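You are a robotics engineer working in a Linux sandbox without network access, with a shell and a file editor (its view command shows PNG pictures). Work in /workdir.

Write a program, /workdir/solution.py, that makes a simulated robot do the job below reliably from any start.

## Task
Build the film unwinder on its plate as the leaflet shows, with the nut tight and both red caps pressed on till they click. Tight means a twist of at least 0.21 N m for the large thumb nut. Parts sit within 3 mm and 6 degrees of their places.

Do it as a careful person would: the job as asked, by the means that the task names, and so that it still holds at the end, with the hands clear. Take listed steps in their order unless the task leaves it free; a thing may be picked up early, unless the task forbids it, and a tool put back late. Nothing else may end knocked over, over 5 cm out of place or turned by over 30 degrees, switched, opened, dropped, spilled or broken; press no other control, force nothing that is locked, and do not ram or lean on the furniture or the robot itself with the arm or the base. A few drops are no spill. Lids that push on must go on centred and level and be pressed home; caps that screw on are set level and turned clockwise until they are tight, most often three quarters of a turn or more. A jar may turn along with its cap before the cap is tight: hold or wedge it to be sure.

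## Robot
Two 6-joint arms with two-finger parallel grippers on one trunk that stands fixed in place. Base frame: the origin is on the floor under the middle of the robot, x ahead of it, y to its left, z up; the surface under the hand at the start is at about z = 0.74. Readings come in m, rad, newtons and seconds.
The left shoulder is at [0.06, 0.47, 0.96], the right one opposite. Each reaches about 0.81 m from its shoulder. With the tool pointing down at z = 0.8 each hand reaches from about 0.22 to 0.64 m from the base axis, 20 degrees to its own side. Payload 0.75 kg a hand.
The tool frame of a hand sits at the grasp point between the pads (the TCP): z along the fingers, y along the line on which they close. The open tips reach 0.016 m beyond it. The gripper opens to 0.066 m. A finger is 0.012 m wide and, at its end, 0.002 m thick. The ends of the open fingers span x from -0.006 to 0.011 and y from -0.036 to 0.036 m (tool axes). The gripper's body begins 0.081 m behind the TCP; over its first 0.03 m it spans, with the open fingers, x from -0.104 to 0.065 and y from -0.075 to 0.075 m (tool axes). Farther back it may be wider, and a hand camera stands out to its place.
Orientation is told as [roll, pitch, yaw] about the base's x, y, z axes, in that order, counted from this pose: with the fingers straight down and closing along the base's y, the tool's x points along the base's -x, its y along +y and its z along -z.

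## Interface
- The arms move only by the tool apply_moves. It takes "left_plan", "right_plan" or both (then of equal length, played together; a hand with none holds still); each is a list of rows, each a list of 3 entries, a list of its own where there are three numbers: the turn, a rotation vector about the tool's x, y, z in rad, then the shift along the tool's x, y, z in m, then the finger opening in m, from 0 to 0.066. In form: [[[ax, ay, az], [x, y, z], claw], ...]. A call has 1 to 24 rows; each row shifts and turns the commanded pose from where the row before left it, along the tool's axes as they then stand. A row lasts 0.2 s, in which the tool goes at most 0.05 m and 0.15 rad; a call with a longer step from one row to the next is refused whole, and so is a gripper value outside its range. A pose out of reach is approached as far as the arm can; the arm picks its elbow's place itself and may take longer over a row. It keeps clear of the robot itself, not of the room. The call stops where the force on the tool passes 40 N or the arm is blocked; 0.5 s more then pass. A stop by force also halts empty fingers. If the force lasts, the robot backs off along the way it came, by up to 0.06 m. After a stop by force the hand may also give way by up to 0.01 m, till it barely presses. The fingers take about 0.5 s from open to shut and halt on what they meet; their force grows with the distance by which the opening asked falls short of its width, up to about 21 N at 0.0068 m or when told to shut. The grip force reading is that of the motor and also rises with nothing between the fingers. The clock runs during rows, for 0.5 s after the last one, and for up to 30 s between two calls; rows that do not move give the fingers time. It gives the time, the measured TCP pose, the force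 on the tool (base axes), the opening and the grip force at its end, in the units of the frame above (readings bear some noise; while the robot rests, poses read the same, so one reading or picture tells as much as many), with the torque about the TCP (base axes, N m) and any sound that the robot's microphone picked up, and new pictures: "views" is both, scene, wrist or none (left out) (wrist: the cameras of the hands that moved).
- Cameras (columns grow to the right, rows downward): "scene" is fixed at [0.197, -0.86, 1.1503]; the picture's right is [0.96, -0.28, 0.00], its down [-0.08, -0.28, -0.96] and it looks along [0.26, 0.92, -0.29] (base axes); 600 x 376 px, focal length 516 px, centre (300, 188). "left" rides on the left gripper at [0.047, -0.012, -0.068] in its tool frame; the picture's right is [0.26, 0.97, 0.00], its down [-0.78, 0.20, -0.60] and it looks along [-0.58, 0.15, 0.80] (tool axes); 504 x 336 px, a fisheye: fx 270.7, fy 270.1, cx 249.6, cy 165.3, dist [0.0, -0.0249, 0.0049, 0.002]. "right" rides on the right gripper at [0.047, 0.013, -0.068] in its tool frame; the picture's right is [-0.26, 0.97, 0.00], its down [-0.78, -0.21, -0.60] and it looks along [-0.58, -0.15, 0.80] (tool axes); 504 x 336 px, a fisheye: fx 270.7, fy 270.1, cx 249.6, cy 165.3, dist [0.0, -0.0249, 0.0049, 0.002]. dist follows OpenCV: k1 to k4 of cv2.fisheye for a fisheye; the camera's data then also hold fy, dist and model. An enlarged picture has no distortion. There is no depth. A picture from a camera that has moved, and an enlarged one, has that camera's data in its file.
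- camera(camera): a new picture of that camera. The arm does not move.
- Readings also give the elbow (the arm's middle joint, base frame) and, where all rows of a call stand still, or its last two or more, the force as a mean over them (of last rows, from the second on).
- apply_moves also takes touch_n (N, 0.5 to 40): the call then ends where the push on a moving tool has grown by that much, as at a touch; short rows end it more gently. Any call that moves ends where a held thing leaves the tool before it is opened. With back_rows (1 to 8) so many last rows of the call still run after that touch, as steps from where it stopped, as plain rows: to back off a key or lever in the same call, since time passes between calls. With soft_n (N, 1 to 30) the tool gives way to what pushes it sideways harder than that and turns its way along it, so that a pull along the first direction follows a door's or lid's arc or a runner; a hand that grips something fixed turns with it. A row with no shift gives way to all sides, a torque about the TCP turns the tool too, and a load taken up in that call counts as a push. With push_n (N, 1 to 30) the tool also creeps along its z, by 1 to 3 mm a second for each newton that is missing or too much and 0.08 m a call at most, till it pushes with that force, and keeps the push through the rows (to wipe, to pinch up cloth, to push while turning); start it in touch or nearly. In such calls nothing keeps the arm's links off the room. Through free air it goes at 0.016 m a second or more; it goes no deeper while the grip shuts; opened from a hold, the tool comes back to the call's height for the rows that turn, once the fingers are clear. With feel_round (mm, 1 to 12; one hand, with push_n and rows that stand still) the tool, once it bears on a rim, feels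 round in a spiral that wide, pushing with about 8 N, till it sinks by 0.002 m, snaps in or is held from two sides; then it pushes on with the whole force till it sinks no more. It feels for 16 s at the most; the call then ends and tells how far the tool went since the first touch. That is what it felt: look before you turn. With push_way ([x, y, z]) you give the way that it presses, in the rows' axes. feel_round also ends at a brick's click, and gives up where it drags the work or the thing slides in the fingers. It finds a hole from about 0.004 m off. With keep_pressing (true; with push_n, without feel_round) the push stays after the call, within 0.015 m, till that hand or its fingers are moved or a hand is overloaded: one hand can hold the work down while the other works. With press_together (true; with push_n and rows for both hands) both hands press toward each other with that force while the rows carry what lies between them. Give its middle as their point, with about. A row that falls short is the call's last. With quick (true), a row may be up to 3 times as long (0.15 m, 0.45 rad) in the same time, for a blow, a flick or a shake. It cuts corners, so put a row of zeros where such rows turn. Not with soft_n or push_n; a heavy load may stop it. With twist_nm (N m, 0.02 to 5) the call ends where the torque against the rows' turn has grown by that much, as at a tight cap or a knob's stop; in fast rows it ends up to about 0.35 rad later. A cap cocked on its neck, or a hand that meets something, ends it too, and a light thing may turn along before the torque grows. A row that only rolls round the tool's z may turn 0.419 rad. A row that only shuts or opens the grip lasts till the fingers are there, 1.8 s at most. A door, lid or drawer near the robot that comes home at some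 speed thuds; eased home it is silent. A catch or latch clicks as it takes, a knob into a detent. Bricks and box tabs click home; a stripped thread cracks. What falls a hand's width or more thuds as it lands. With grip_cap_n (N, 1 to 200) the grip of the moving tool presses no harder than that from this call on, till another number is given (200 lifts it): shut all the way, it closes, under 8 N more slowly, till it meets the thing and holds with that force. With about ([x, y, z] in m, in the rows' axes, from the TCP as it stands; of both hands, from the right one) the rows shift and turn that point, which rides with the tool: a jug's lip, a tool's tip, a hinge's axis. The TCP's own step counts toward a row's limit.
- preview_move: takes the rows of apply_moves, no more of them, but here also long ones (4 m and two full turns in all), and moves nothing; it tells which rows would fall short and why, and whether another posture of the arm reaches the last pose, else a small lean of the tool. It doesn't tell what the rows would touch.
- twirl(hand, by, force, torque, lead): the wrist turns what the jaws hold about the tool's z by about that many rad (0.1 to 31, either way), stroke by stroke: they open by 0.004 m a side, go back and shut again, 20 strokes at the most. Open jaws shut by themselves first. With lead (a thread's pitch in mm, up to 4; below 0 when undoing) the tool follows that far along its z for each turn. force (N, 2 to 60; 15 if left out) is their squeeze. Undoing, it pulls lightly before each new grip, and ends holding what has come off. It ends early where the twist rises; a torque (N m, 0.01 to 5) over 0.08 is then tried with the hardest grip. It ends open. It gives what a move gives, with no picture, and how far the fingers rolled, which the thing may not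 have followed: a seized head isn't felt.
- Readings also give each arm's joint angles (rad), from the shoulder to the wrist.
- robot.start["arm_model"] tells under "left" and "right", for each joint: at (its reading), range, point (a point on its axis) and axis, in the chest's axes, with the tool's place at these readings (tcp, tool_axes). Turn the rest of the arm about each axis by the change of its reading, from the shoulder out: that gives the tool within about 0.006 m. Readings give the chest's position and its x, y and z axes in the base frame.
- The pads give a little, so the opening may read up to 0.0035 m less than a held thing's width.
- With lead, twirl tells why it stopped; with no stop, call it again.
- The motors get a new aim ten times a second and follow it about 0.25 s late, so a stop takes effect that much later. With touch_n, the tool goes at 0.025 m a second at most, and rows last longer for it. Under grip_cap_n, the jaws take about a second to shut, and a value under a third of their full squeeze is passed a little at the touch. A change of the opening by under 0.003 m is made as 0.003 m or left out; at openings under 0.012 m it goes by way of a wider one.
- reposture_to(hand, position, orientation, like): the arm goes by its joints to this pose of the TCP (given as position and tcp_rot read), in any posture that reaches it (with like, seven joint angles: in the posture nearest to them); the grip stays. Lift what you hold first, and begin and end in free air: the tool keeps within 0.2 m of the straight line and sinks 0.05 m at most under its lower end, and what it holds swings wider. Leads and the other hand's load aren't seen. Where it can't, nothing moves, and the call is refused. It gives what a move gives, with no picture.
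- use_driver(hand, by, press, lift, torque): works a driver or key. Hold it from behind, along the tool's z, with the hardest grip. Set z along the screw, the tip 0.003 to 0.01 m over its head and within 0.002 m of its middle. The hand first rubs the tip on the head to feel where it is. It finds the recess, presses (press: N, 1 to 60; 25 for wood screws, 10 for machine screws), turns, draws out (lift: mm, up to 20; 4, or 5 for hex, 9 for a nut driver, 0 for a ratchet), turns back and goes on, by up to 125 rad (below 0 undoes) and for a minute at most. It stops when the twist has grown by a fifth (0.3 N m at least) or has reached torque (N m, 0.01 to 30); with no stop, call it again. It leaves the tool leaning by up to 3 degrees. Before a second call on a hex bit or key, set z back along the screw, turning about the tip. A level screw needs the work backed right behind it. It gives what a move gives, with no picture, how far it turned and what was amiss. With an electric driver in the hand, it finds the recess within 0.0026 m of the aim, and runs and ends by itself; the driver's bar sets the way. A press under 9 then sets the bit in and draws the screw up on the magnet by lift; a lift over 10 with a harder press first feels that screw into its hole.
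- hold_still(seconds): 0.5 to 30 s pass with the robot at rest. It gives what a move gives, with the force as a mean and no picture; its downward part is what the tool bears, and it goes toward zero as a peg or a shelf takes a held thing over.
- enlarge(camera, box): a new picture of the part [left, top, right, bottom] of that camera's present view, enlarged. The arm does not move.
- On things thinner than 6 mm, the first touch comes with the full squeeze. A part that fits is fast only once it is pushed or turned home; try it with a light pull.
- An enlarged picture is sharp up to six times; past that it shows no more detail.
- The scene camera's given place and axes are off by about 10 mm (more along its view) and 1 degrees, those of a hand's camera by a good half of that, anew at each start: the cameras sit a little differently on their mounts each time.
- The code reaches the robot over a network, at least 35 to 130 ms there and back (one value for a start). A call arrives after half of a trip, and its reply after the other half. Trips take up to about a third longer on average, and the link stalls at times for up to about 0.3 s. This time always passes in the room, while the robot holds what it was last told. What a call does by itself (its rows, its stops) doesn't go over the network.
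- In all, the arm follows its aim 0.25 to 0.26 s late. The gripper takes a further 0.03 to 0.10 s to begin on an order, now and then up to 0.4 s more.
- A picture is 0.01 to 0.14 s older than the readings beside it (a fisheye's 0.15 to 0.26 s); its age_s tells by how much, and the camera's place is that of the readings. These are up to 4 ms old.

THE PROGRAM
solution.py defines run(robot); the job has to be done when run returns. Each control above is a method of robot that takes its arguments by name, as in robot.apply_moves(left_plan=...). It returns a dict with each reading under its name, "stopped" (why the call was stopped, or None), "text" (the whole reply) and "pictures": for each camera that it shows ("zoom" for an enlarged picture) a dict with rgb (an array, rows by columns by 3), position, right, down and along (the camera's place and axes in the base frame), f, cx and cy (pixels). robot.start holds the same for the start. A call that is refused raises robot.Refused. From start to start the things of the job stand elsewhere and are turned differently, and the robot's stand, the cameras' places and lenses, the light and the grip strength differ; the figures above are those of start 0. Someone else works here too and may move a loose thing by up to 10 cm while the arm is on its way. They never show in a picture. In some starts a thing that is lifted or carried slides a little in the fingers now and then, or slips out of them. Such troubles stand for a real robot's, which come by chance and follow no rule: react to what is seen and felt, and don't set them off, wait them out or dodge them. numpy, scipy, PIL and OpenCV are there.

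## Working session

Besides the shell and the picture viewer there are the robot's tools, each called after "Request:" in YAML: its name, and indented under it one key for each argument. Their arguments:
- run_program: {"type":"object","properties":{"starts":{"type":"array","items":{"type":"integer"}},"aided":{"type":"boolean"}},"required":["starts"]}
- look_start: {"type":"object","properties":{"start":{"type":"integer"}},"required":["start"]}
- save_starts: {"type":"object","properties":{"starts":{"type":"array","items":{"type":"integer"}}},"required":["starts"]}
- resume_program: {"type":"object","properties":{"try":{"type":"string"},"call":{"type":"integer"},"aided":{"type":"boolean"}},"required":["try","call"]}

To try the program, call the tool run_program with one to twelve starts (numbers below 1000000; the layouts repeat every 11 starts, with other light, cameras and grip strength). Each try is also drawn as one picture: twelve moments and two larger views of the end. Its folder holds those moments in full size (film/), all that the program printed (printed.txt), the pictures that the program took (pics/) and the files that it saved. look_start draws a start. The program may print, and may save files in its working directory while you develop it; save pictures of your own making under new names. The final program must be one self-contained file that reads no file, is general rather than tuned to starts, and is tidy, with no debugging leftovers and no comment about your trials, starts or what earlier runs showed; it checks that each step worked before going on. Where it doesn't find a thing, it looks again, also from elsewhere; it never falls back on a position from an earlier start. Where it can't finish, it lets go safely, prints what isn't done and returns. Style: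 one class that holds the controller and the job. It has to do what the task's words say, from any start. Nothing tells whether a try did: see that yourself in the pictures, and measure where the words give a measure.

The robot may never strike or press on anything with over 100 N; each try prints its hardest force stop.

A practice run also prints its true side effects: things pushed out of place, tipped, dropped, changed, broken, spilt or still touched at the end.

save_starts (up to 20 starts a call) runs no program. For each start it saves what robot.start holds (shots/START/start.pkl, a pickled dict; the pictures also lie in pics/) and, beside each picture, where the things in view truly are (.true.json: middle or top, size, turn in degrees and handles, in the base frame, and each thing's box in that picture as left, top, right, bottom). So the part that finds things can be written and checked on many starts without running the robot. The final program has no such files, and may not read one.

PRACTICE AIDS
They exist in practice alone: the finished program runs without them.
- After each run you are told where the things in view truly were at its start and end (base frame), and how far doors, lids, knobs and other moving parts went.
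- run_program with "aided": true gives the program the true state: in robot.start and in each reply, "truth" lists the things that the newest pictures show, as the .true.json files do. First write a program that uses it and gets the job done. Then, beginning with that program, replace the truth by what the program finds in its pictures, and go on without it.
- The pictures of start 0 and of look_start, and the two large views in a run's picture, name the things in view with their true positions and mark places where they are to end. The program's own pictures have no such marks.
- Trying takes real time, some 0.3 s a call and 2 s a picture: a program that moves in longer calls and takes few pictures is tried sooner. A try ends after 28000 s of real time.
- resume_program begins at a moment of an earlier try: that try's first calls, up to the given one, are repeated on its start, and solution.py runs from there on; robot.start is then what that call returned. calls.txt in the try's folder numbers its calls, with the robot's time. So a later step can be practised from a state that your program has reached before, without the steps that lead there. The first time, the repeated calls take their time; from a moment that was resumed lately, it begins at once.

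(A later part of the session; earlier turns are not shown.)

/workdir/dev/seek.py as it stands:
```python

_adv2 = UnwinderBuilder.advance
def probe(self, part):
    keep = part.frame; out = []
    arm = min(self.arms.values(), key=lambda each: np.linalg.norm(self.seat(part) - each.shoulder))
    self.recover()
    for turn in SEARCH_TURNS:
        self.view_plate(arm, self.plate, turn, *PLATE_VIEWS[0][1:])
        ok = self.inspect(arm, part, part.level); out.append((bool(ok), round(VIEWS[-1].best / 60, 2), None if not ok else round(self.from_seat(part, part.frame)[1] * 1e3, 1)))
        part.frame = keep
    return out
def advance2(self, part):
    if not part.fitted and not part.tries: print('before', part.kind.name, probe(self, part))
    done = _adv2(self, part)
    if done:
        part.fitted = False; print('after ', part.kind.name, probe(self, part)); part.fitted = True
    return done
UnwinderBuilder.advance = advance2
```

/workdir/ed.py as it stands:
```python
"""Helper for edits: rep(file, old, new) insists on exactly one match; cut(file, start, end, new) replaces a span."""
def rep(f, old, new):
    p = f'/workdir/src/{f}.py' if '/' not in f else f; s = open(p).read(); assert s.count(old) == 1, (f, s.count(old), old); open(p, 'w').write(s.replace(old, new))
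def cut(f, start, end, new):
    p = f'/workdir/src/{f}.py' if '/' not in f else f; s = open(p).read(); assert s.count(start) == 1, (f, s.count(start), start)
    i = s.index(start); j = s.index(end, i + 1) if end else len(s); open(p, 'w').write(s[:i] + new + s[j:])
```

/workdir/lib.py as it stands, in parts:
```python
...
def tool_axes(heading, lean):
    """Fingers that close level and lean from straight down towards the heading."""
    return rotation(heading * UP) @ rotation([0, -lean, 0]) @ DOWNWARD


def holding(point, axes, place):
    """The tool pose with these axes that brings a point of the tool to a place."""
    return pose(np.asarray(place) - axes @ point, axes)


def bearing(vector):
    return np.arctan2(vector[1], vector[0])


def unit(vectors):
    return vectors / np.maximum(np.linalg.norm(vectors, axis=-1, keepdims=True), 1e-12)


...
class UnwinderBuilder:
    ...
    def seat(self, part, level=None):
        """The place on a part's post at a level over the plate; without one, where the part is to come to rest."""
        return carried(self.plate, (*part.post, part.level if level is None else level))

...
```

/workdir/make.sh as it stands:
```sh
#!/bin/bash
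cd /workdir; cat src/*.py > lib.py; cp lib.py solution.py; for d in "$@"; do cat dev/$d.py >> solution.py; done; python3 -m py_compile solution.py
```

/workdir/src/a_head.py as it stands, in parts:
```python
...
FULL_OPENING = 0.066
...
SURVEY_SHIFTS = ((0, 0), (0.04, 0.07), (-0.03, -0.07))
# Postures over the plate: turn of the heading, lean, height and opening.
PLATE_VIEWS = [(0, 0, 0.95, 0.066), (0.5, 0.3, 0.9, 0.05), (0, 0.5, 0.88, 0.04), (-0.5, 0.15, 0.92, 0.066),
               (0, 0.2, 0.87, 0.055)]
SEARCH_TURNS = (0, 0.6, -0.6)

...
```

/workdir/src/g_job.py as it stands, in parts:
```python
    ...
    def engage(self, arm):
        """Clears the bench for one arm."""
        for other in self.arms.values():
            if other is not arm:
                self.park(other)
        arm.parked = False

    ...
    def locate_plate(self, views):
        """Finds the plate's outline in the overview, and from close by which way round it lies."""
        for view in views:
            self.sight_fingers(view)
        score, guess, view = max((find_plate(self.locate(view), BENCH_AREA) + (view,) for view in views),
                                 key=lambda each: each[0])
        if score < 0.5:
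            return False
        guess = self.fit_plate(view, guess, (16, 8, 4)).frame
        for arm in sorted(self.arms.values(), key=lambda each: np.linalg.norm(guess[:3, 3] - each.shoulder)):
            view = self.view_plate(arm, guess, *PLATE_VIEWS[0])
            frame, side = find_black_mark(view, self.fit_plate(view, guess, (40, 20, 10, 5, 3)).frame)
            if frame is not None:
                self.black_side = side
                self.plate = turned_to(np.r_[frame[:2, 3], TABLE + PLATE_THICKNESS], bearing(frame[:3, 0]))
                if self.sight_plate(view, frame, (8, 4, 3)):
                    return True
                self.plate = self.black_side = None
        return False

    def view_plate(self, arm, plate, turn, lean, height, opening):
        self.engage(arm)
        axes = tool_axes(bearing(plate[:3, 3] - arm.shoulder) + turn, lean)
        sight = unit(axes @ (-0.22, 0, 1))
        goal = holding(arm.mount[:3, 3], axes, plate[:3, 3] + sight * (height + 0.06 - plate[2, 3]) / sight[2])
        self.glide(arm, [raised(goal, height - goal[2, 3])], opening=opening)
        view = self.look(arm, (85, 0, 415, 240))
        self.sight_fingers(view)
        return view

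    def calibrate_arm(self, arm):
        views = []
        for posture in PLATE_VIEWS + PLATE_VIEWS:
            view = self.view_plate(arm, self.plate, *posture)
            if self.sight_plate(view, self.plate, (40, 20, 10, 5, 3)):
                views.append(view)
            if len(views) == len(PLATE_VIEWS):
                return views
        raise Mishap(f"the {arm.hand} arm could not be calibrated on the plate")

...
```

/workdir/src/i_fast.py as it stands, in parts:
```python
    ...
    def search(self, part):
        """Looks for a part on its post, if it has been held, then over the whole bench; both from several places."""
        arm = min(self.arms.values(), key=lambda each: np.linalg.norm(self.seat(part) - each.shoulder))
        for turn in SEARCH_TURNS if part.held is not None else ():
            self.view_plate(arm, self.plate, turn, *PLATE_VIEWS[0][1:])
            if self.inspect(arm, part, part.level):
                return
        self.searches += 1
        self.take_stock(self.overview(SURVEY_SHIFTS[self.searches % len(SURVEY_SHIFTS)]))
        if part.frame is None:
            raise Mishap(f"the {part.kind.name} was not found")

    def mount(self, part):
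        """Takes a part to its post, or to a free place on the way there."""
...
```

View /workdir/v/a.png

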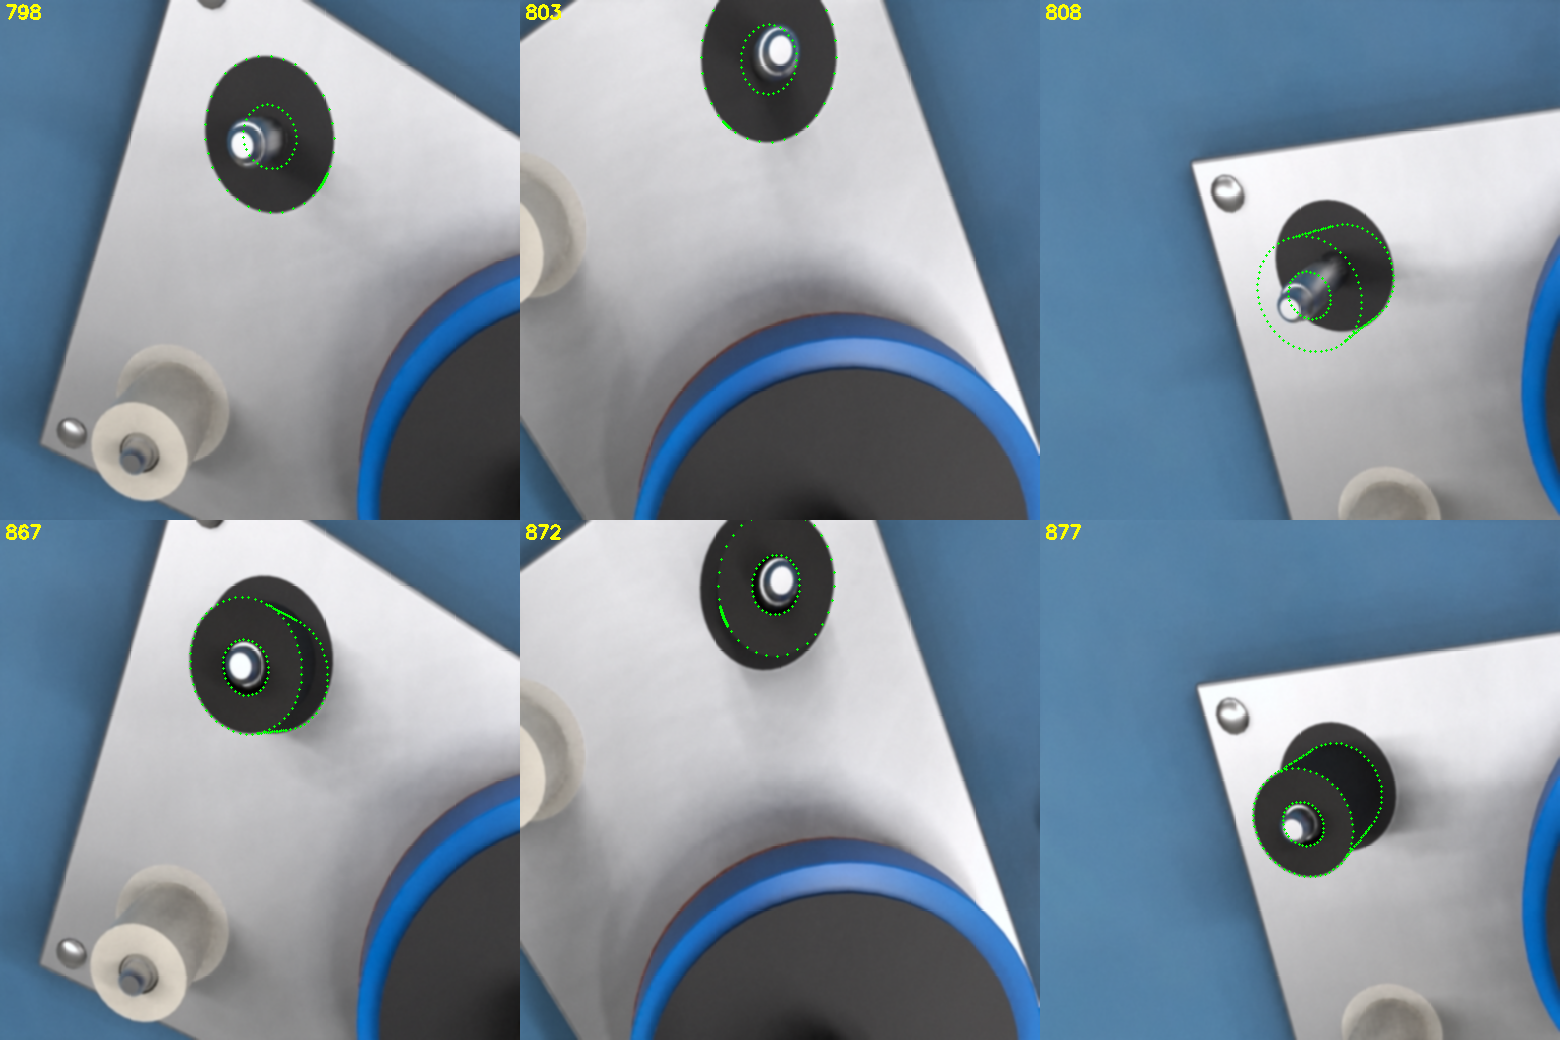

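```bash
cd /workdir; python3 - <<'E'
from ed import rep
rep('src/a_head.py', '''# Postures over the plate: turn of the heading, lean, height and opening.''', '''# Postures over the plate: turn of the heading, lean, height and opening. A post is searched from a slant,
# since from straight above the mark round its foot looks like a roller.''')
rep('src/a_head.py', 'SEARCH_TURNS = (0, 0.6, -0.6)', 'POST_VIEWS = [(turn, 0.2, 0.93, FULL_OPENING) for turn in (0, 0.6, -0.6)]')
rep('src/i_fast.py', '''        for turn in SEARCH_TURNS if part.held is not None else ():
            self.view_plate(arm, self.plate, turn, *PLATE_VIEWS[0][1:])
''', '''        for posture in POST_VIEWS if part.held is not None else ():
            self.view_plate(arm, self.seat(part, 0), *posture)
''')
rep('src/g_job.py', '''    def view_plate(self, arm, plate, turn, lean, height, opening):
        self.engage(arm)
        axes = tool_axes(bearing(plate[:3, 3] - arm.shoulder) + turn, lean)
        sight = unit(axes @ (-0.22, 0, 1))
        goal = holding(arm.mount[:3, 3], axes, plate[:3, 3] + sight * (height + 0.06 - plate[2, 3]) / sight[2])
''', '''    def view_plate(self, arm, place, turn, lean, height, opening):
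        """A picture of a place on the plate, from a posture over it."""
        self.engage(arm)
        axes = tool_axes(bearing(place - arm.shoulder) + turn, lean)
        sight = unit(axes @ (-0.22, 0, 1))
        goal = holding(arm.mount[:3, 3], axes, place + sight * (height + 0.06 - place[2]) / sight[2])
''')
rep('src/g_job.py', 'self.view_plate(arm, guess, *PLATE_VIEWS[0])', 'self.view_plate(arm, guess[:3, 3], *PLATE_VIEWS[0])')
rep('src/g_job.py', 'self.view_plate(arm, self.plate, *posture)', 'self.view_plate(arm, self.plate[:3, 3], *posture)')
rep('dev/seek.py', '''    for turn in SEARCH_TURNS:
        self.view_plate(arm, self.plate, turn, *PLATE_VIEWS[0][1:])
''', '''    for posture in POST_VIEWS:
        self.view_plate(arm, self.seat(part, 0), *posture)
''')
E
grep -n "view_plate\|SEARCH_TURNS" src/*.py dev/*.py; cat src/f_ctrl.py; ./make.sh; ./make.sh log seek; ls dev/resume.txt
```

```text
src/g_job.py:66:            view = self.view_plate(arm, guess[:3, 3], *PLATE_VIEWS[0])
src/g_job.py:76:    def view_plate(self, arm, place, turn, lean, height, opening):
src/g_job.py:90:            view = self.view_plate(arm, self.plate[:3, 3], *posture)
src/i_fast.py:87:            self.view_plate(arm, self.seat(part, 0), *posture)
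dev/seek.py:8:        self.view_plate(arm, self.seat(part, 0), *posture)

class Mishap(Exception):
    """An attempt at a step went wrong."""


class UnwinderBuilder:
    """The controller of both arms and the job that they do."""

    def __init__(self, robot):
        self.robot = robot
        self.reading = robot.start
        self.arms = {hand: self.make_arm(hand) for hand in HANDS}
        self.sounds = []
        self.plate = None
        self.black_side = None
        self.sightings = []
        self.parts, self.mistaken, self.clutter, self.searches = [], [], None, 0

    # ------------------------------------------------------------------------------------------- readings

    def make_arm(self, hand):
        start = self.robot.start
        model = start["arm_model"][hand]
        chest = pose(start["chest position"], np.array(start["chest axes"]).T)
        arm = SimpleNamespace(hand=hand, rest=np.array(model["at"])[JOINTS], limits=np.array(model["range"])[JOINTS])
        arm.points = carried(chest, np.array(model["point"])[JOINTS])
        arm.axes = unit(np.array(model["axis"])[JOINTS] @ chest[:3, :3].T)
        arm.rest_tool = chest @ pose(model["tcp"], self.squared(np.array(model["tool_axes"]).T))
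        arm.shoulder = arm.points[SHOULDER]
        arm.calibration = np.zeros(len(CALIBRATION_SPREAD))
        arm.mount = inverse(self.read_tool(arm)) @ self.read_camera(start["pictures"][hand])
        picture = np.float32(start["pictures"][hand]["rgb"])
        arm.bench = np.median(picture[tinted(picture, BENCH)], axis=0)
        arm.angles = arm.rest
        self.read_joints(arm)
        arm.aim, arm.way, arm.opening = arm.angles.copy(), np.zeros(6), FULL_OPENING
        arm.edges, arm.touch = list(SHOULDER_LEADS), None
        arm.side, arm.parked, arm.astray, arm.load = np.sign(arm.shoulder[1]), False, False, None
        return arm

    @staticmethod
    def squared(axes):
        left, _, right = np.linalg.svd(axes)
        return left @ right

    def read_tool(self, arm):
        roll, pitch, yaw = self.reading[arm.hand + "_tcp_rot"]
        axes = rotation([0, 0, yaw]) @ rotation([0, pitch, 0]) @ rotation([roll, 0, 0]) @ DOWNWARD
        return pose(self.reading[arm.hand + "_position"], axes)

    def read_camera(self, picture):
        axes = np.array([picture["right"], picture["down"], picture["along"]]).T
        return pose(picture["position"], self.squared(axes))

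    def read_joints(self, arm):
        """The joint angles, from the pose reading, which is finer than their own."""
        coarse = np.array(self.reading[arm.hand + "_joint angles"])[JOINTS]
        arm.angles = solve_joints(lambda angles: forward(arm, angles), self.read_tool(arm), coarse)

    def call(self, control, **arguments):
        try:
            self.reading = control(**arguments)
        except self.robot.Refused as refusal:
            raise Mishap(f"a call was refused: {refusal}") from refusal
        self.sounds.append(str(self.reading.get("heard", "")))
        for arm in self.arms.values():
            self.read_joints(arm)

    def width(self, arm):
        return self.reading[arm.hand + "_opening"]

    def force(self, arm):
        return np.array(self.reading[arm.hand + "_wrist_force"])

    def twist(self, arm):
        """The torque against a clockwise turn, about the tool's z."""
        return -np.array(self.reading[arm.hand + "_moment"]) @ self.read_tool(arm)[:3, 2]

    def tool(self, arm):
        """Where the tool truly is."""
        return deflected(arm, arm.angles, arm.calibration)[0]

    def joints_for(self, arm, goal, near):
        return solve_joints(lambda angles: deflected(arm, angles, arm.calibration), goal, near)

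    # --------------------------------------------------------------------------------------------- motion

    def send(self, arm, aims, opening=None):
        """Commands a series of joint aims, one row each unless a step is too long."""
        if opening is not None:
            arm.opening = float(np.clip(opening, 0, FULL_OPENING))
        rows, last = [], forward(arm, arm.aim)[0]
        for aim in aims:
            goal = forward(arm, aim)[0]
            step = gap(goal, last)
            only_roll = np.abs(aim - arm.aim)[:5].max() < 1e-9
            count = int(max(np.linalg.norm(step[:3]) / 0.049, np.linalg.norm(step[3:]) / (0.3 if only_roll else 0.148)))
            for _ in range(count + 1):
                part = step / (count + 1)
                rows.append([(part[3:] @ last[:3, :3]).tolist(), (part[:3] @ last[:3, :3]).tolist(), arm.opening])
                last = nudged(last, part)
            arm.aim, last = aim, goal
        arm.astray, astray = True, arm.astray
        for first in range(0, len(rows), 24):
            self.call(self.robot.apply_moves, **{arm.hand + "_plan": rows[first:first + 24]})
            if self.reading["stopped"] or any("out of reach" in key for key in self.reading):
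                arm.aim, arm.way = arm.angles.copy(), np.zeros(6)
                raise Mishap(f"the {arm.hand} arm stopped: {self.reading['stopped'] or 'out of reach'}")
        arm.astray = astray

    def regain(self, arm):
        """After a stop, commands the pose at which the arm stands, so that its aim is known again."""
        if arm.astray:
            angles = arm.angles
            self.call(self.robot.reposture_to, hand=arm.hand, position=list(self.reading[arm.hand + "_position"]),
                      orientation=list(self.reading[arm.hand + "_tcp_rot"]),
                      like=list(self.reading[arm.hand + "_joint angles"]))
            arm.aim, arm.way, arm.astray = angles, np.zeros(6), False

    def follow(self, arm, path, opening=None, afresh=False):
        """Takes the joints along a path of angles. Each aim leads its joint to the edge of the dead band.

        A lead that has built up is kept while its joint keeps its way, unless the path starts afresh.
        Where the shoulder's edges lie is learnt from free moves near the bench.
        """
        aims, lead, first, last = [], arm.aim - arm.angles, arm.angles, arm.angles
        if afresh:
            lead = np.clip(lead, *USUAL_LEADS)
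        for angles in path:
            moving = np.abs(angles - last) > 4e-4
            way = np.where(moving, np.sign(angles - last), arm.way)
            lead = lead + PLAY * (way - arm.way)
            down = way[SHOULDER]
            edge = arm.edges[int(down > 0)]
            if moving[SHOULDER] and (afresh or down != arm.way[SHOULDER] or down * (edge - lead[SHOULDER]) > 0.022):
                lead[SHOULDER] = edge - (0 if afresh else 0.003 * down)
            aims.append(np.clip(angles + np.clip(lead, *LARGEST_LEADS), *arm.limits.T))
            arm.way, last = way, angles
        self.send(arm, aims, opening)
        free = abs(self.force(arm)[2]) < FRICTION_PUSH + TOUCH and self.tool(arm)[2, 3] < TRAVEL_HEIGHT + 0.02
        if free and moving[SHOULDER] and down * (arm.angles - first)[SHOULDER] > 0.004:
            arm.edges[int(down > 0)] += 0.35 * ((arm.aim - arm.angles)[SHOULDER] - edge)

    def ease_off(self, arm, aim, way):
        """Goes back to an earlier aim, at which the tool did not press, and to the way that the joints had then."""
        self.send(arm, [aim])
        arm.way = way

    def within_reach(self, arm, goal):
        """The goal, drawn in towards the shoulder as far as the arm's length demands."""
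        wrist = carried(goal, (0, 0, -WRIST_TO_TCP)) - arm.shoulder
        excess = np.linalg.norm(wrist[:2]) - np.sqrt(LONGEST_REACH ** 2 - wrist[2] ** 2)
        return nudged(goal, np.r_[-max(excess, 0) * unit(wrist[:2]), 0, 0, 0, 0])

    def glide(self, arm, goals, pace=0.035, opening=None):
        """Moves the tool through the goals on straight lines, at most pace a row, easing in and out."""
        path, tool, angles = [], self.tool(arm), arm.angles
        for goal in goals:
            step = gap(goal, tool)
            count = int(max(np.linalg.norm(step[:3]) / pace, np.linalg.norm(step[3:]) / 0.12) * 1.2) + 1
            for share in np.arange(1, count + 1) / count:
                eased = share - 0.2 * np.sin(2 * np.pi * share) / (2 * np.pi)
                angles = self.joints_for(arm, self.within_reach(arm, nudged(tool, step * eased)), angles)
                path.append(angles)
            tool = goal
        self.follow(arm, path, opening, True)

    def miss(self, arm, goal, point):
        """How far a point of the tool, and the tool's axes, are from where the goal puts them."""
        return gap(self.within_reach(arm, goal) @ pose(point), self.tool(arm) @ pose(point))

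    def correct(self, arm, miss, point):
        """One small step that takes out a miss, above all its sideways part, sparing joints a turn round."""
        tool, axes, points = deflected(arm, arm.angles, arm.calibration)
        weights = 1 / np.array([0.2 * MM, 0.2 * MM, 1.0 * MM, 0.006, 0.006, 0.02])
        matrix = jacobian(axes, points, carried(tool, point)) * weights[:, None]
        free = np.ones(6, bool)
        for _ in range(3):
            step = np.zeros(6)
            step[free] = np.linalg.solve(matrix[:, free].T @ matrix[:, free] + 400 * np.eye(free.sum()),
                                         matrix[:, free].T @ (miss * weights))
            futile = (step * arm.way < 0) & (np.abs(step) < LEAST_TURN_ROUND)
            futile[SHOULDER] &= abs(miss[2]) < 1.4 * MM
            if not futile.any():
                break
            free &= ~futile
        self.follow(arm, [arm.angles + step])

    def fine_step(self, arm, shift, point):
        """The joint step that shifts a point of the tool with the wrist and, if it is to rise or sink, the elbow."""
        tool, axes, points = deflected(arm, arm.angles, arm.calibration)
        shares = np.array([0.1, 0, len(shift) > 2, 1, 1, 0])
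        matrix = jacobian(axes, points, carried(tool, point))[:len(shift)] * shares
        return shares * (matrix.T @ np.linalg.solve(matrix @ matrix.T + 1e-5 * np.eye(len(shift)), shift))

    def trim(self, arm, miss, point):
        """Takes out a small sideways miss."""
        step = self.fine_step(arm, miss[:2], point)
        step[(step * arm.way < 0) & (np.abs(step) < LEAST_TURN_ROUND)] = 0
        self.follow(arm, [arm.angles + step])

    def settle(self, arm, goal, point, sideways=0.4 * MM, above=1.0 * MM, below=3.0 * MM, tries=14):
        """Closes in on a goal, if possible from above, until a point of the tool is within the tolerances."""
        for _ in range(tries):
            if self.force(arm)[2] > FRICTION_PUSH + 3 * TOUCH:
                raise Mishap(f"the {arm.hand} hand met something")
            miss = self.miss(arm, goal, point)
            off, level = np.linalg.norm(miss[:2]), -above < miss[2] < below
            if not level or off > 2.5 * MM or np.linalg.norm(miss[3:5]) > 0.025:
                miss[2] = 0 if level else miss[2] + (0.5 * above if miss[2] < 0 else 0)
                self.correct(arm, 0.8 * miss, point)
            elif off > sideways:
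                self.trim(arm, 0.8 * miss, point)
            else:
                return True
        return False

    def set_opening(self, arm, opening):
        self.send(arm, [arm.aim] * 2, opening)

    # ---------------------------------------------------------------------------------- pictures, calibration

    def look(self, arm, box):
        """An enlarged picture by the arm's camera, with the camera's true place."""
        self.call(self.robot.hold_still, seconds=0.5)
        picture = self.robot.enlarge(camera=arm.hand, box=[int(value) for value in box])["pictures"]["zoom"]
        read = self.read_camera(picture) @ inverse(arm.mount)
        image = np.float32(np.minimum(picture["rgb"] * BENCH_COLOUR * arm.bench[1] / arm.bench, 255))
        view = SimpleNamespace(arm=arm, image=cv2.GaussianBlur(image, (0, 0), 0.8), exposure=arm.bench[1],
                               focal=picture["f"], centre=np.array([picture["cx"], picture["cy"]]),
                               angles=solve_joints(lambda angles: forward(arm, angles), read, arm.angles),
                               opening=self.width(arm), covers=[part for part in self.parts if part.fitted])
        return self.locate(view)

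    @staticmethod
    def true_mount(arm, calibration):
        return nudged(arm.mount, calibration[11:])

    def locate(self, view):
        view.tool = deflected(view.arm, view.angles, view.arm.calibration)[0]
        view.camera = view.tool @ self.true_mount(view.arm, view.arm.calibration)
        return view

    def note_sighting(self, view, fit, of_plate):
        """Keeps a fit as evidence for the calibration."""
        turn = np.kron(np.eye(2), (np.eye(4) if of_plate else view.tool)[:3, :3])
        covariance = np.linalg.inv(turn.T @ fit.information @ turn + np.eye(6))
        floor = np.diag(np.square([0.2 * MM] * 3 + [0.001] * 3)) * (1 if of_plate else 4)
        self.sightings.append(SimpleNamespace(
            arm=view.arm, angles=view.angles, of_plate=of_plate, seen=inverse(view.camera) @ fit.frame,
            weight=np.linalg.cholesky(np.linalg.inv(covariance + floor)).T))

    def sight_fingers(self, view):
        known = any(each.arm is view.arm and not each.of_plate for each in self.sightings)
        fit = fit_model(view, lambda eye: finger_edges(view.opening), view.tool, [0.007] * 3 + [0.007] * 3,
                        (8, 4, 3) if known else (60, 40, 20, 10, 5, 3), lambda points: np.zeros(len(points), bool))
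        if fit.share > 0.5:
            self.note_sighting(view, fit, False)
            self.calibrate()
            self.locate(view)
        return fit.share > 0.5

    def fit_plate(self, view, guess, spans):
        return fit_model(view, lambda eye: plate_edges(eye, self.black_side), guess,
                         [0.02] * 3 + [0.06] * 3, spans, lambda points: self.hidden(view, points))

    def sight_plate(self, view, guess, spans):
        fit = self.fit_plate(view, guess, spans)
        good = fit.share > 0.5 and fit.count > 50
        if good:
            self.note_sighting(view, fit, True)
            self.calibrate()
            self.locate(view)
        return good

    def calibrate(self):
        """Fits the plate's place and both arms' unknowns to all sightings so far."""
        size = len(CALIBRATION_SPREAD)
        for _ in range(3):
            plate = np.eye(4) if self.plate is None else self.plate
            unknowns = np.concatenate([np.zeros(4)] + [arm.calibration for arm in self.arms.values()])
            unknowns[2] = 0 if self.plate is None else plate[2, 3] - TABLE - PLATE_THICKNESS
            normal = np.diag(1 / np.square(np.r_[1, 1, 0.005, 1, CALIBRATION_SPREAD, CALIBRATION_SPREAD]))
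            pull = -normal @ unknowns
            for each in self.sightings:
                columns = np.r_[:4, 4 + size * HANDS.index(each.arm.hand) + np.arange(size)]
                miss, matrix = self.sighting_miss(each, plate)
                miss, matrix = each.weight @ miss, each.weight @ matrix
                trust = 1 / (1 + miss @ miss / 30)
                normal[np.ix_(columns, columns)] += trust * matrix.T @ matrix
                pull[columns] -= trust * matrix.T @ miss
            step = np.linalg.solve(normal, pull)
            if self.plate is not None:
                self.plate = nudged(plate, np.r_[step[:3], 0, 0, step[3]])
            for arm, change in zip(self.arms.values(), step[4:].reshape(2, size)):
                arm.calibration = arm.calibration + change

    def sighting_miss(self, sighting, plate):
        """By how much a sighting disagrees with the calibration, and how that changes with the unknowns."""
        arm = sighting.arm
        mount = self.true_mount(arm, arm.calibration)
        tool, axes, points = deflected(arm, sighting.angles, arm.calibration)
        base = tool if sighting.of_plate else np.eye(4)
        camera = base @ mount
        seen = camera @ sighting.seen
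        matrix = np.zeros((6, 4 + len(CALIBRATION_SPREAD)))
        matrix[:3, -6:-3] = base[:3, :3]
        matrix[:, -3:] = jacobian(base[:3, :3].T, camera[:3, 3], seen[:3, 3])
        if not sighting.of_plate:
            return gap(seen, np.eye(4)), matrix
        levers = -np.cross(axes, carried(tool, (0, 0, -0.1)) - points)[:, 2]
        matrix[[0, 1, 2, 5], [0, 1, 2, 3]] = -1
        matrix[:, 4:10] = jacobian(axes, points, seen[:3, 3])
        matrix[:, 10:15] = matrix[:, 5:10] * levers[1:]
        return gap(seen, plate), matrixls: cannot access 'dev/resume.txt': No such file or directory
```

Request:
run_program:
  starts: [73001,73004,73007]

```text
start 73001: the program ran to its end; ended at 1007 s after 960 calls; force stops 0; side effects: none; picture: runs/041_start73001/film.png
truly, at the start (base frame, m): brake washer middle [0.537, 0.033, 0.744], turned -77.0 degrees; roll hub middle [0.281, -0.255, 0.756], turned 80.0 degrees; guard film roll middle [0.323, 0.079, 0.755], turned -94.0 degrees; clamp disc middle [0.278, -0.118, 0.747], turned -156.0 degrees; black guide roller middle [0.321, -0.008, 0.762], turned 78.0 degrees; white guide roller middle [0.484, -0.299, 0.762], turned 29.0 degrees; large thumb nut middle [0.583, -0.062, 0.747], turned -56.0 degrees; red end cap middle [0.394, -0.083, 0.747], turned 139.0 degrees; red end cap middle [0.409, -0.269, 0.747], turned -51.0 degrees; yellow lead middle [0.326, 0.179, 0.743]; yellow plug middle [0.451, 0.157, 0.746], turned 90.0 degrees; yellow plug middle [0.451, 0.201, 0.746], turned 90.0 degrees; blue lead middle [0.326, 0.267, 0.743]; blue plug middle [0.451, 0.245, 0.746], turned 90.0 degrees; red tape gun middle [0.409, -0.421, 0.769], turned 10.0 degrees; blue plug middle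 [0.451, 0.289, 0.746], turned 90.0 degrees
truly, at the end (base frame, m): brake washer middle [0.48, -0.07, 0.752], turned -87.0 degrees; roll hub middle [0.479, -0.07, 0.772], turned 79.0 degrees; guard film roll middle [0.479, -0.07, 0.774], turned -112.0 degrees; clamp disc middle [0.479, -0.07, 0.796], turned 177.0 degrees; black guide roller middle [0.447, -0.166, 0.77], turned 49.0 degrees; white guide roller middle [0.514, -0.167, 0.77], turned 80.0 degrees; large thumb nut middle [0.48, -0.07, 0.81], turned -60.0 degrees; red end cap middle [0.513, -0.167, 0.801], turned 148.0 degrees; red end cap middle [0.447, -0.167, 0.801], turned -49.0 degrees; red lead middle [0.326, 0.355, 0.743]; blue lead middle [0.326, 0.267, 0.743]; red tape gun middle [0.409, -0.421, 0.769], turned 10.0 degrees; yellow lead middle [0.326, 0.179, 0.743]; red plug middle [0.451, 0.377, 0.746], turned 90.0 degrees; white plug middle [0.451, 0.421, 0.746], turned 90.0 degrees; blue plug middle [0.451, 0.245, 0.746], turned 90.0 degrees
truly, parts that move: brown carton left bottom flap turns from 90 (shut) to 0 (open) degrees: 0 at the start, 0 to 0 on the way, 0 at the end; brown carton left top flap turns from 90 (shut) to 0 (open) degrees: 0 at the start, 0 to 0 on the way, 0 at the end; brown carton left wall turns from 90 (shut) to 0 (open) degrees: 2 at the start, 2 to 2 on the way, 2 at the end
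66 before brake washer [(False, 0.0, None), (False, 0.0, None), (False, 0.0, None)]
146 after  brake washer [(True, 0.96, np.float64(-1.1)), (True, 0.98, np.float64(-1.1)), (True, 0.98, np.float64(-1.1))]
161 before roll hub [(False, 0.03, None), (False, 0.01, None), (False, 0.02, None)]
229 after  roll hub [(True, 0.85, np.float64(-1.0)), (True, 0.93, np.float64(-1.7)), (True, 0.92, np.float64(-1.0))]
244 before film roll [(False, 0.0, None), (False, 0.0, None), (False, 0.0, None)]
315 after  film roll [(True, 0.95, np.float64(-1.4)), (True, 0.96, np.float64(-1.6)), (True, 0.98, np.float64(-1.3))]
330 before clamp disc [(False, 0.0, None), (False, 0.01, None), (False, 0.0, None)]
392 after  clamp disc [(True, 0.47, np.float64(-1.7)), (True, 0.68, np.float64(-1.1)), (True, 0.67, np.float64(-1.2))]
407 before thumb nut [(False, 0.0, None), (False, 0.0, None), (False, 0.0, None)]
627 after  thumb nut [(True, 1.0, np.float64(-7.4)), (True, 1.0, np.float64(-7.1)), (True, 0.97, np.float64(-7.8))]
642 before white roller [(False, 0.05, None), (False, 0.07, None), (False, 0.05, None)]
715 after  white roller [(True, 0.95, np.float64(-0.4)), (True, 0.96, np.float64(-0.8)), (True, 0.86, np.float64(-0.2))]
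730 before black roller [(False, 0.06, None), (False, 0.09, None), (False, 0.04, None)]
800 after  black roller [(True, 0.96, np.float64(-1.5)), (True, 0.96, np.float64(-1.6)), (True, 0.96, np.float64(-1.5))]
815 before red cap [(False, 0.0, None), (False, 0.0, None), (False, 0.0, None)]
879 after  red cap [(True, 0.97, np.float64(-0.8)), (True, 0.94, np.float64(-0.6)), (True, 0.95, np.float64(-0.8))]
894 before red cap [(False, 0.0, None), (False, 0.05, None), (False, 0.0, None)]
959 after  red cap [(True, 0.94, np.float64(0.0)), (True, 0.99, np.float64(0.1)), (True, 0.97, np.float64(0.3))]
959 The film unwinder is built.

start 73004: the program ran to its end; ended at 1035 s after 968 calls; force stops 0; side effects: none; picture: runs/041_start73004/film.png
truly, at the start (base frame, m): brake washer middle [0.44, -0.259, 0.744], turned -57.0 degrees; roll hub middle [0.333, -0.249, 0.756], turned 10.0 degrees; guard film roll middle [0.315, 0.035, 0.755], turned -89.0 degrees; clamp disc middle [0.279, -0.119, 0.747], turned -4.0 degrees; black guide roller middle [0.578, -0.254, 0.762], turned -31.0 degrees; white guide roller middle [0.52, 0.03, 0.762], turned -19.0 degrees; large thumb nut middle [0.614, -0.179, 0.747], turned 96.0 degrees; red end cap middle [0.603, 0.061, 0.747], turned -168.0 degrees; red end cap middle [0.597, -0.089, 0.747], turned 30.0 degrees; yellow lead middle [0.326, 0.179, 0.743]; yellow plug middle [0.451, 0.157, 0.746], turned 90.0 degrees; red tape gun middle [0.409, -0.421, 0.769], turned 10.0 degrees; yellow plug middle [0.451, 0.201, 0.746], turned 90.0 degrees; blue lead middle [0.326, 0.267, 0.743]; blue plug middle [0.451, 0.245, 0.746], turned 90.0 degrees; blue plug middle [0.451, 0.289, 0.746], turned 90.0 degrees
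truly, at the end (base frame, m): brake washer middle [0.48, -0.07, 0.752], turned -49.0 degrees; roll hub middle [0.481, -0.07, 0.772], turned 19.0 degrees; guard film roll middle [0.481, -0.07, 0.774], turned -95.0 degrees; clamp disc middle [0.481, -0.07, 0.796], turned -22.0 degrees; black guide roller middle [0.447, -0.167, 0.77], turned -22.0 degrees; white guide roller middle [0.513, -0.167, 0.77], turned -79.0 degrees; large thumb nut middle [0.48, -0.07, 0.81], turned 106.0 degrees; red end cap middle [0.447, -0.167, 0.801], turned 132.0 degrees; red end cap middle [0.513, -0.167, 0.801], turned -11.0 degrees; red lead middle [0.326, 0.355, 0.743]; blue lead middle [0.326, 0.267, 0.743]; red tape gun middle [0.409, -0.421, 0.769], turned 10.0 degrees; yellow lead middle [0.326, 0.179, 0.743]; red plug middle [0.451, 0.333, 0.746], turned 90.0 degrees; red plug middle [0.451, 0.377, 0.746], turned 90.0 degrees; blue plug middle [0.451, 0.289, 0.746], turned 90.0 degrees
truly, parts that move: brown carton left top flap turns from 90 (shut) to 0 (open) degrees: 0 at the start, 0 to 0 on the way, 0 at the end; brown carton left bottom flap turns from 90 (shut) to 0 (open) degrees: 0 at the start, 0 to 0 on the way, 0 at the end; brown carton left wall turns from 90 (shut) to 0 (open) degrees: 2 at the start, 2 to 2 on the way, 2 at the end; brown carton front bottom flap turns from 90 (shut) to 0 (open) degrees: 0 at the start, 0 to 0 on the way, 0 at the end
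66 before brake washer [(False, 0.0, None), (False, 0.0, None), (False, 0.0, None)]
136 after  brake washer [(True, 0.96, np.float64(-0.3)), (True, 0.95, np.float64(-0.8)), (True, 0.96, np.float64(-0.6))]
151 before roll hub [(False, 0.03, None), (False, 0.01, None), (False, 0.03, None)]
217 after  roll hub [(True, 0.96, np.float64(-0.5)), (True, 0.89, np.float64(-0.7)), (True, 0.91, np.float64(-0.2))]
232 before film roll [(False, 0.01, None), (False, 0.03, None), (False, 0.02, None)]
304 after  film roll [(True, 0.96, np.float64(-0.7)), (True, 0.96, np.float64(-0.6)), (True, 0.99, np.float64(-0.6))]
319 before clamp disc [(False, 0.0, None), (False, 0.01, None), (False, 0.0, None)]
385 after  clamp disc [(True, 0.82, np.float64(-0.4)), (True, 0.85, np.float64(-0.6)), (True, 0.84, np.float64(-0.6))]
400 before thumb nut [(False, 0.0, None), (False, 0.0, None), (False, 0.0, None)]
631 after  thumb nut [(True, 1.0, np.float64(-7.3)), (True, 1.0, np.float64(-7.0)), (True, 1.0, np.float64(-7.2))]
646 before white roller [(False, 0.22, None), (False, 0.22, None), (False, 0.13, None)]
723 after  white roller [(True, 0.94, np.float64(-0.3)), (True, 0.96, np.float64(-0.2)), (True, 0.93, np.float64(0.4))]
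738 before black roller [(False, 0.11, None), (False, 0.1, None), (False, 0.08, None)]
807 after  black roller [(True, 0.98, np.float64(-0.7)), (True, 0.97, np.float64(-1.1)), (True, 0.97, np.float64(-0.9))]
822 before red cap [(False, 0.0, None), (False, 0.0, None), (False, 0.0, None)]
884 after  red cap [(True, 0.99, np.float64(-0.2)), (True, 0.98, np.float64(0.2)), (True, 0.98, np.float64(-0.2))]
899 before red cap [(False, 0.0, None), (False, 0.0, None), (False, 0.0, None)]
967 after  red cap [(True, 0.99, np.float64(0.2)), (True, 0.99, np.float64(0.2)), (True, 0.98, np.float64(0.4))]
967 The film unwinder is built.

start 73007: the program ran to its end; ended at 1101 s after 949 calls; force stops 0; side effects: none; picture: runs/041_start73007/film.png
truly, at the start (base frame, m): brake washer middle [0.625, -0.157, 0.744], turned 161.0 degrees; roll hub middle [0.28, -0.224, 0.756], turned -105.0 degrees; guard film roll middle [0.322, 0.089, 0.755], turned -88.0 degrees; clamp disc middle [0.248, -0.064, 0.747], turned -46.0 degrees; black guide roller middle [0.474, -0.236, 0.762], turned -136.0 degrees; white guide roller middle [0.625, -0.224, 0.762], turned -103.0 degrees; large thumb nut middle [0.367, -0.096, 0.747], turned 87.0 degrees; red end cap middle [0.524, -0.284, 0.747], turned -118.0 degrees; red end cap middle [0.606, -0.048, 0.747], turned -148.0 degrees; yellow lead middle [0.326, 0.179, 0.743]; yellow plug middle [0.451, 0.157, 0.746], turned 90.0 degrees; yellow plug middle [0.451, 0.201, 0.746], turned 90.0 degrees; blue lead middle [0.326, 0.267, 0.743]; blue plug middle [0.451, 0.245, 0.746], turned 90.0 degrees; red tape gun middle [0.409, -0.421, 0.769], turned 10.0 degrees; blue plug middle [0.451, 0.289, 0.746], turned 90.0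 degrees
truly, at the end (base frame, m): brake washer middle [0.48, -0.069, 0.752], turned 161.0 degrees; roll hub middle [0.48, -0.07, 0.772], turned -115.0 degrees; guard film roll middle [0.48, -0.069, 0.774], turned -94.0 degrees; clamp disc middle [0.48, -0.07, 0.796], turned -63.0 degrees; black guide roller middle [0.446, -0.167, 0.77], turned -128.0 degrees; white guide roller middle [0.513, -0.167, 0.77], turned -95.0 degrees; large thumb nut middle [0.48, -0.07, 0.81], turned 86.0 degrees; red end cap middle [0.513, -0.167, 0.801], turned -100.0 degrees; red end cap middle [0.447, -0.167, 0.801], turned 118.0 degrees; red lead middle [0.326, 0.355, 0.743]; blue lead middle [0.326, 0.267, 0.743]; red tape gun middle [0.409, -0.421, 0.769], turned 10.0 degrees; yellow lead middle [0.326, 0.179, 0.743]; blue plug middle [0.451, 0.245, 0.746], turned 90.0 degrees; brown carton left bottom flap middle [0.28, -0.585, 0.748], turned to 0.0 degrees (shut 90.0, open 0.0); brown carton left wall middle [0.355, -0.585, 0.748], turned to 2.0 degrees (shut 90.0, open 0.0)
truly, parts that move: brown carton left bottom flap turns from 90 (shut) to 0 (open) degrees: 0 at the start, 0 to 0 on the way, 0 at the end; brown carton left wall turns from 90 (shut) to 0 (open) degrees: 2 at the start, 2 to 2 on the way, 2 at the end; brown carton left top flap turns from 90 (shut) to 0 (open) degrees: 0 at the start, 0 to 0 on the way, 0 at the end
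66 before brake washer [(False, 0.0, None), (False, 0.0, None), (False, 0.0, None)]
139 after  brake washer [(True, 0.93, np.float64(-0.7)), (True, 0.92, np.float64(-0.9)), (True, 0.91, np.float64(-1.3))]
154 before roll hub [(False, 0.03, None), (False, 0.01, None), (False, 0.02, None)]
222 after  roll hub [(True, 0.86, np.float64(-0.6)), (True, 0.93, np.float64(-1.4)), (True, 0.94, np.float64(-0.3))]
237 before film roll [(False, 0.01, None), (False, 0.03, None), (False, 0.01, None)]
305 after  film roll [(True, 0.97, np.float64(-1.2)), (True, 0.94, np.float64(-1.2)), (True, 0.96, np.float64(-1.0))]
320 before clamp disc [(False, 0.0, None), (False, 0.01, None), (False, 0.0, None)]
380 after  clamp disc [(True, 0.84, np.float64(-0.5)), (True, 0.62, np.float64(-1.5)), (True, 0.69, np.float64(-1.4))]
395 before thumb nut [(False, 0.0, None), (False, 0.0, None), (False, 0.0, None)]
620 after  thumb nut [(True, 1.0, np.float64(-7.1)), (True, 1.0, np.float64(-7.7)), (True, 1.0, np.float64(-7.2))]
635 before white roller [(False, 0.13, None), (False, 0.22, None), (False, 0.12, None)]
709 after  white roller [(True, 0.97, np.float64(-0.1)), (True, 0.96, np.float64(-0.5)), (True, 0.89, np.float64(-0.6))]
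724 before black roller [(False, 0.13, None), (False, 0.08, None), (False, 0.14, None)]
795 after  black roller [(True, 0.96, np.float64(-1.0)), (True, 0.95, np.float64(-0.9)), (True, 0.97, np.float64(-0.9))]
810 before red cap [(False, 0.0, None), (False, 0.0, None), (False, 0.0, None)]
868 after  red cap [(True, 0.99, np.float64(-0.4)), (True, 0.97, np.float64(-0.4)), (True, 0.98, np.float64(-0.0))]
883 before red cap [(False, 0.0, None), (False, 0.06, None), (False, 0.0, None)]
948 after  red cap [(True, 0.98, np.float64(0.1)), (True, 0.98, np.float64(-0.3)), (True, 0.97, np.float64(-0.1))]
948 The film unwinder is built.
```

```bash
cd /workdir; ./make.sh; awk 'length>120' solution.py; wc -l solution.py; python3 -m pyflakes solution.py 2>&1 | head; grep -n "open(\|pickle\|truth\|^import\|^from\|print(" solution.py; rm -rf bak/src_041; cp -r src bak/src_041; cp solution.py bak/final_042.py; diff bak/final_034.py solution.py; python3 dev/reg.py > v/reg3.txt; diff v/reg2.txt v/reg3.txt
```

```text
1627 solution.py
python3.13: No module named pyflakes
7:from functools import partial
8:from types import SimpleNamespace
10:import cv2
11:import numpy as np
1598:                print(f"Mishap: {mishap}.")
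1616:            print("The film unwinder is built.")
1619:            print(f"Giving up: {mishap}. Not fitted: {', '.join(missing)}.")
1623:            print(f"The hands could not be parked: {mishap}.")
37c37
< ORANGE = [(8, 25, 0.52, 1.0, 0.15, 1.0)]
---
> ORANGE = [(8, 25, 0.52, 1.0, 0.15, 1.0), (8, 38, 0.33, 1.0, 0.96, 1.0)]
43a44
> BLOWN_OUT = 245                                # level of green from which glare leaves bare metal no colour
94c95,96
< # Postures over the plate: turn of the heading, lean, height and opening.
---
> # Postures over the plate: turn of the heading, lean, height and opening. A post is searched from a slant,
> # since from straight above the mark round its foot looks like a roller.
96a99
> POST_VIEWS = [(turn, 0.2, 0.93, FULL_OPENING) for turn in (0, 0.6, -0.6)]
317a321,323
>     def own(colours, tints, loosely):
>         return tinted(colours, tints, loosely) | (tints is BRASS) & (colours[..., 1] > BLOWN_OUT)
> 
319,320c325,327
<         alike = tinted(outer, kind.tints) & ~((kind.tints is BLACK) & (brightness(outer) > 2 * brightness(inner) + 25))
<         return tinted(inner, kind.tints, not strict) & ~(strict & alike)
---
>         lighter = (kind.tints is BLACK) & (brightness(outer) > 2 * brightness(inner) + 25)
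>         alike = own(outer, kind.tints, False) & ~lighter
>         return own(inner, kind.tints, not strict) & ~(strict & alike)
323c330
<         return tinted(outer, CARD if kind is ROLL else kind.tints, not strict) & (
---
>         return own(outer, CARD if kind is ROLL else kind.tints, not strict) & (
687c694
<     for (hand, lean, _), row in costs.items():
---
>     for way, row in costs.items():
689c696
<         strokes += [SimpleNamespace(hand=hand, lean=lean, first=HEADINGS[end - 1], last=HEADINGS[start],
---
>         strokes += [SimpleNamespace(way=way, first=HEADINGS[end - 1], last=HEADINGS[start],
1074c1081
<             view = self.view_plate(arm, guess, *PLATE_VIEWS[0])
---
>             view = self.view_plate(arm, guess[:3, 3], *PLATE_VIEWS[0])
1084c1091,1092
<     def view_plate(self, arm, plate, turn, lean, height, opening):
---
>     def view_plate(self, arm, place, turn, lean, height, opening):
>         """A picture of a place on the plate, from a posture over it."""
1086c1094
<         axes = tool_axes(bearing(plate[:3, 3] - arm.shoulder) + turn, lean)
---
>         axes = tool_axes(bearing(place - arm.shoulder) + turn, lean)
1088c1096
<         goal = holding(arm.mount[:3, 3], axes, plate[:3, 3] + sight * (height + 0.06 - plate[2, 3]) / sight[2])
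---
>         goal = holding(arm.mount[:3, 3], axes, place + sight * (height + 0.06 - place[2]) / sight[2])
1097c1105
<             view = self.view_plate(arm, self.plate, *posture)
---
>             view = self.view_plate(arm, self.plate[:3, 3], *posture)
1168c1176,1177
<                                       twists=[], clicked=False, fitted=False) for kind, post, level in steps]
---
>                                       strokes=[], twists=[], clicked=False, fitted=False)
>                       for kind, post, level in steps]
1468c1477,1480
<         stroke = best_stroke(self.costs(nut, self.seat(nut, NUT_SEAT), nut.post))
---
>         costs = self.costs(nut, self.seat(nut, NUT_SEAT), nut.post)
>         for tried in nut.strokes:
>             discourage(costs, tried.way, tried.first)
>         stroke = best_stroke(costs)
1471c1483,1485
<         arm, grip, pad = self.arms[stroke.hand], grip_pose(NUT, stroke.lean, 0), (0, 0, TIP_Z)
---
>         nut.strokes.append(stroke)
>         hand, lean, side = stroke.way
>         arm, grip, pad = self.arms[hand], grip_pose(NUT, lean, side), (0, 0, TIP_Z)
1495,1498c1509,1512
<         """Looks for a part on its post, then over the whole bench from several places."""
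<         if part.held is not None:
<             arm = min(self.arms.values(), key=lambda each: np.linalg.norm(self.seat(part) - each.shoulder))
<             self.view_plate(arm, self.plate, *PLATE_VIEWS[0])
---
>         """Looks for a part on its post, if it has been held, then over the whole bench; both from several places."""
>         arm = min(self.arms.values(), key=lambda each: np.linalg.norm(self.seat(part) - each.shoulder))
>         for posture in POST_VIEWS if part.held is not None else ():
>             self.view_plate(arm, self.seat(part, 0), *posture)
41c41
< 35 s
---
> 39 s
```

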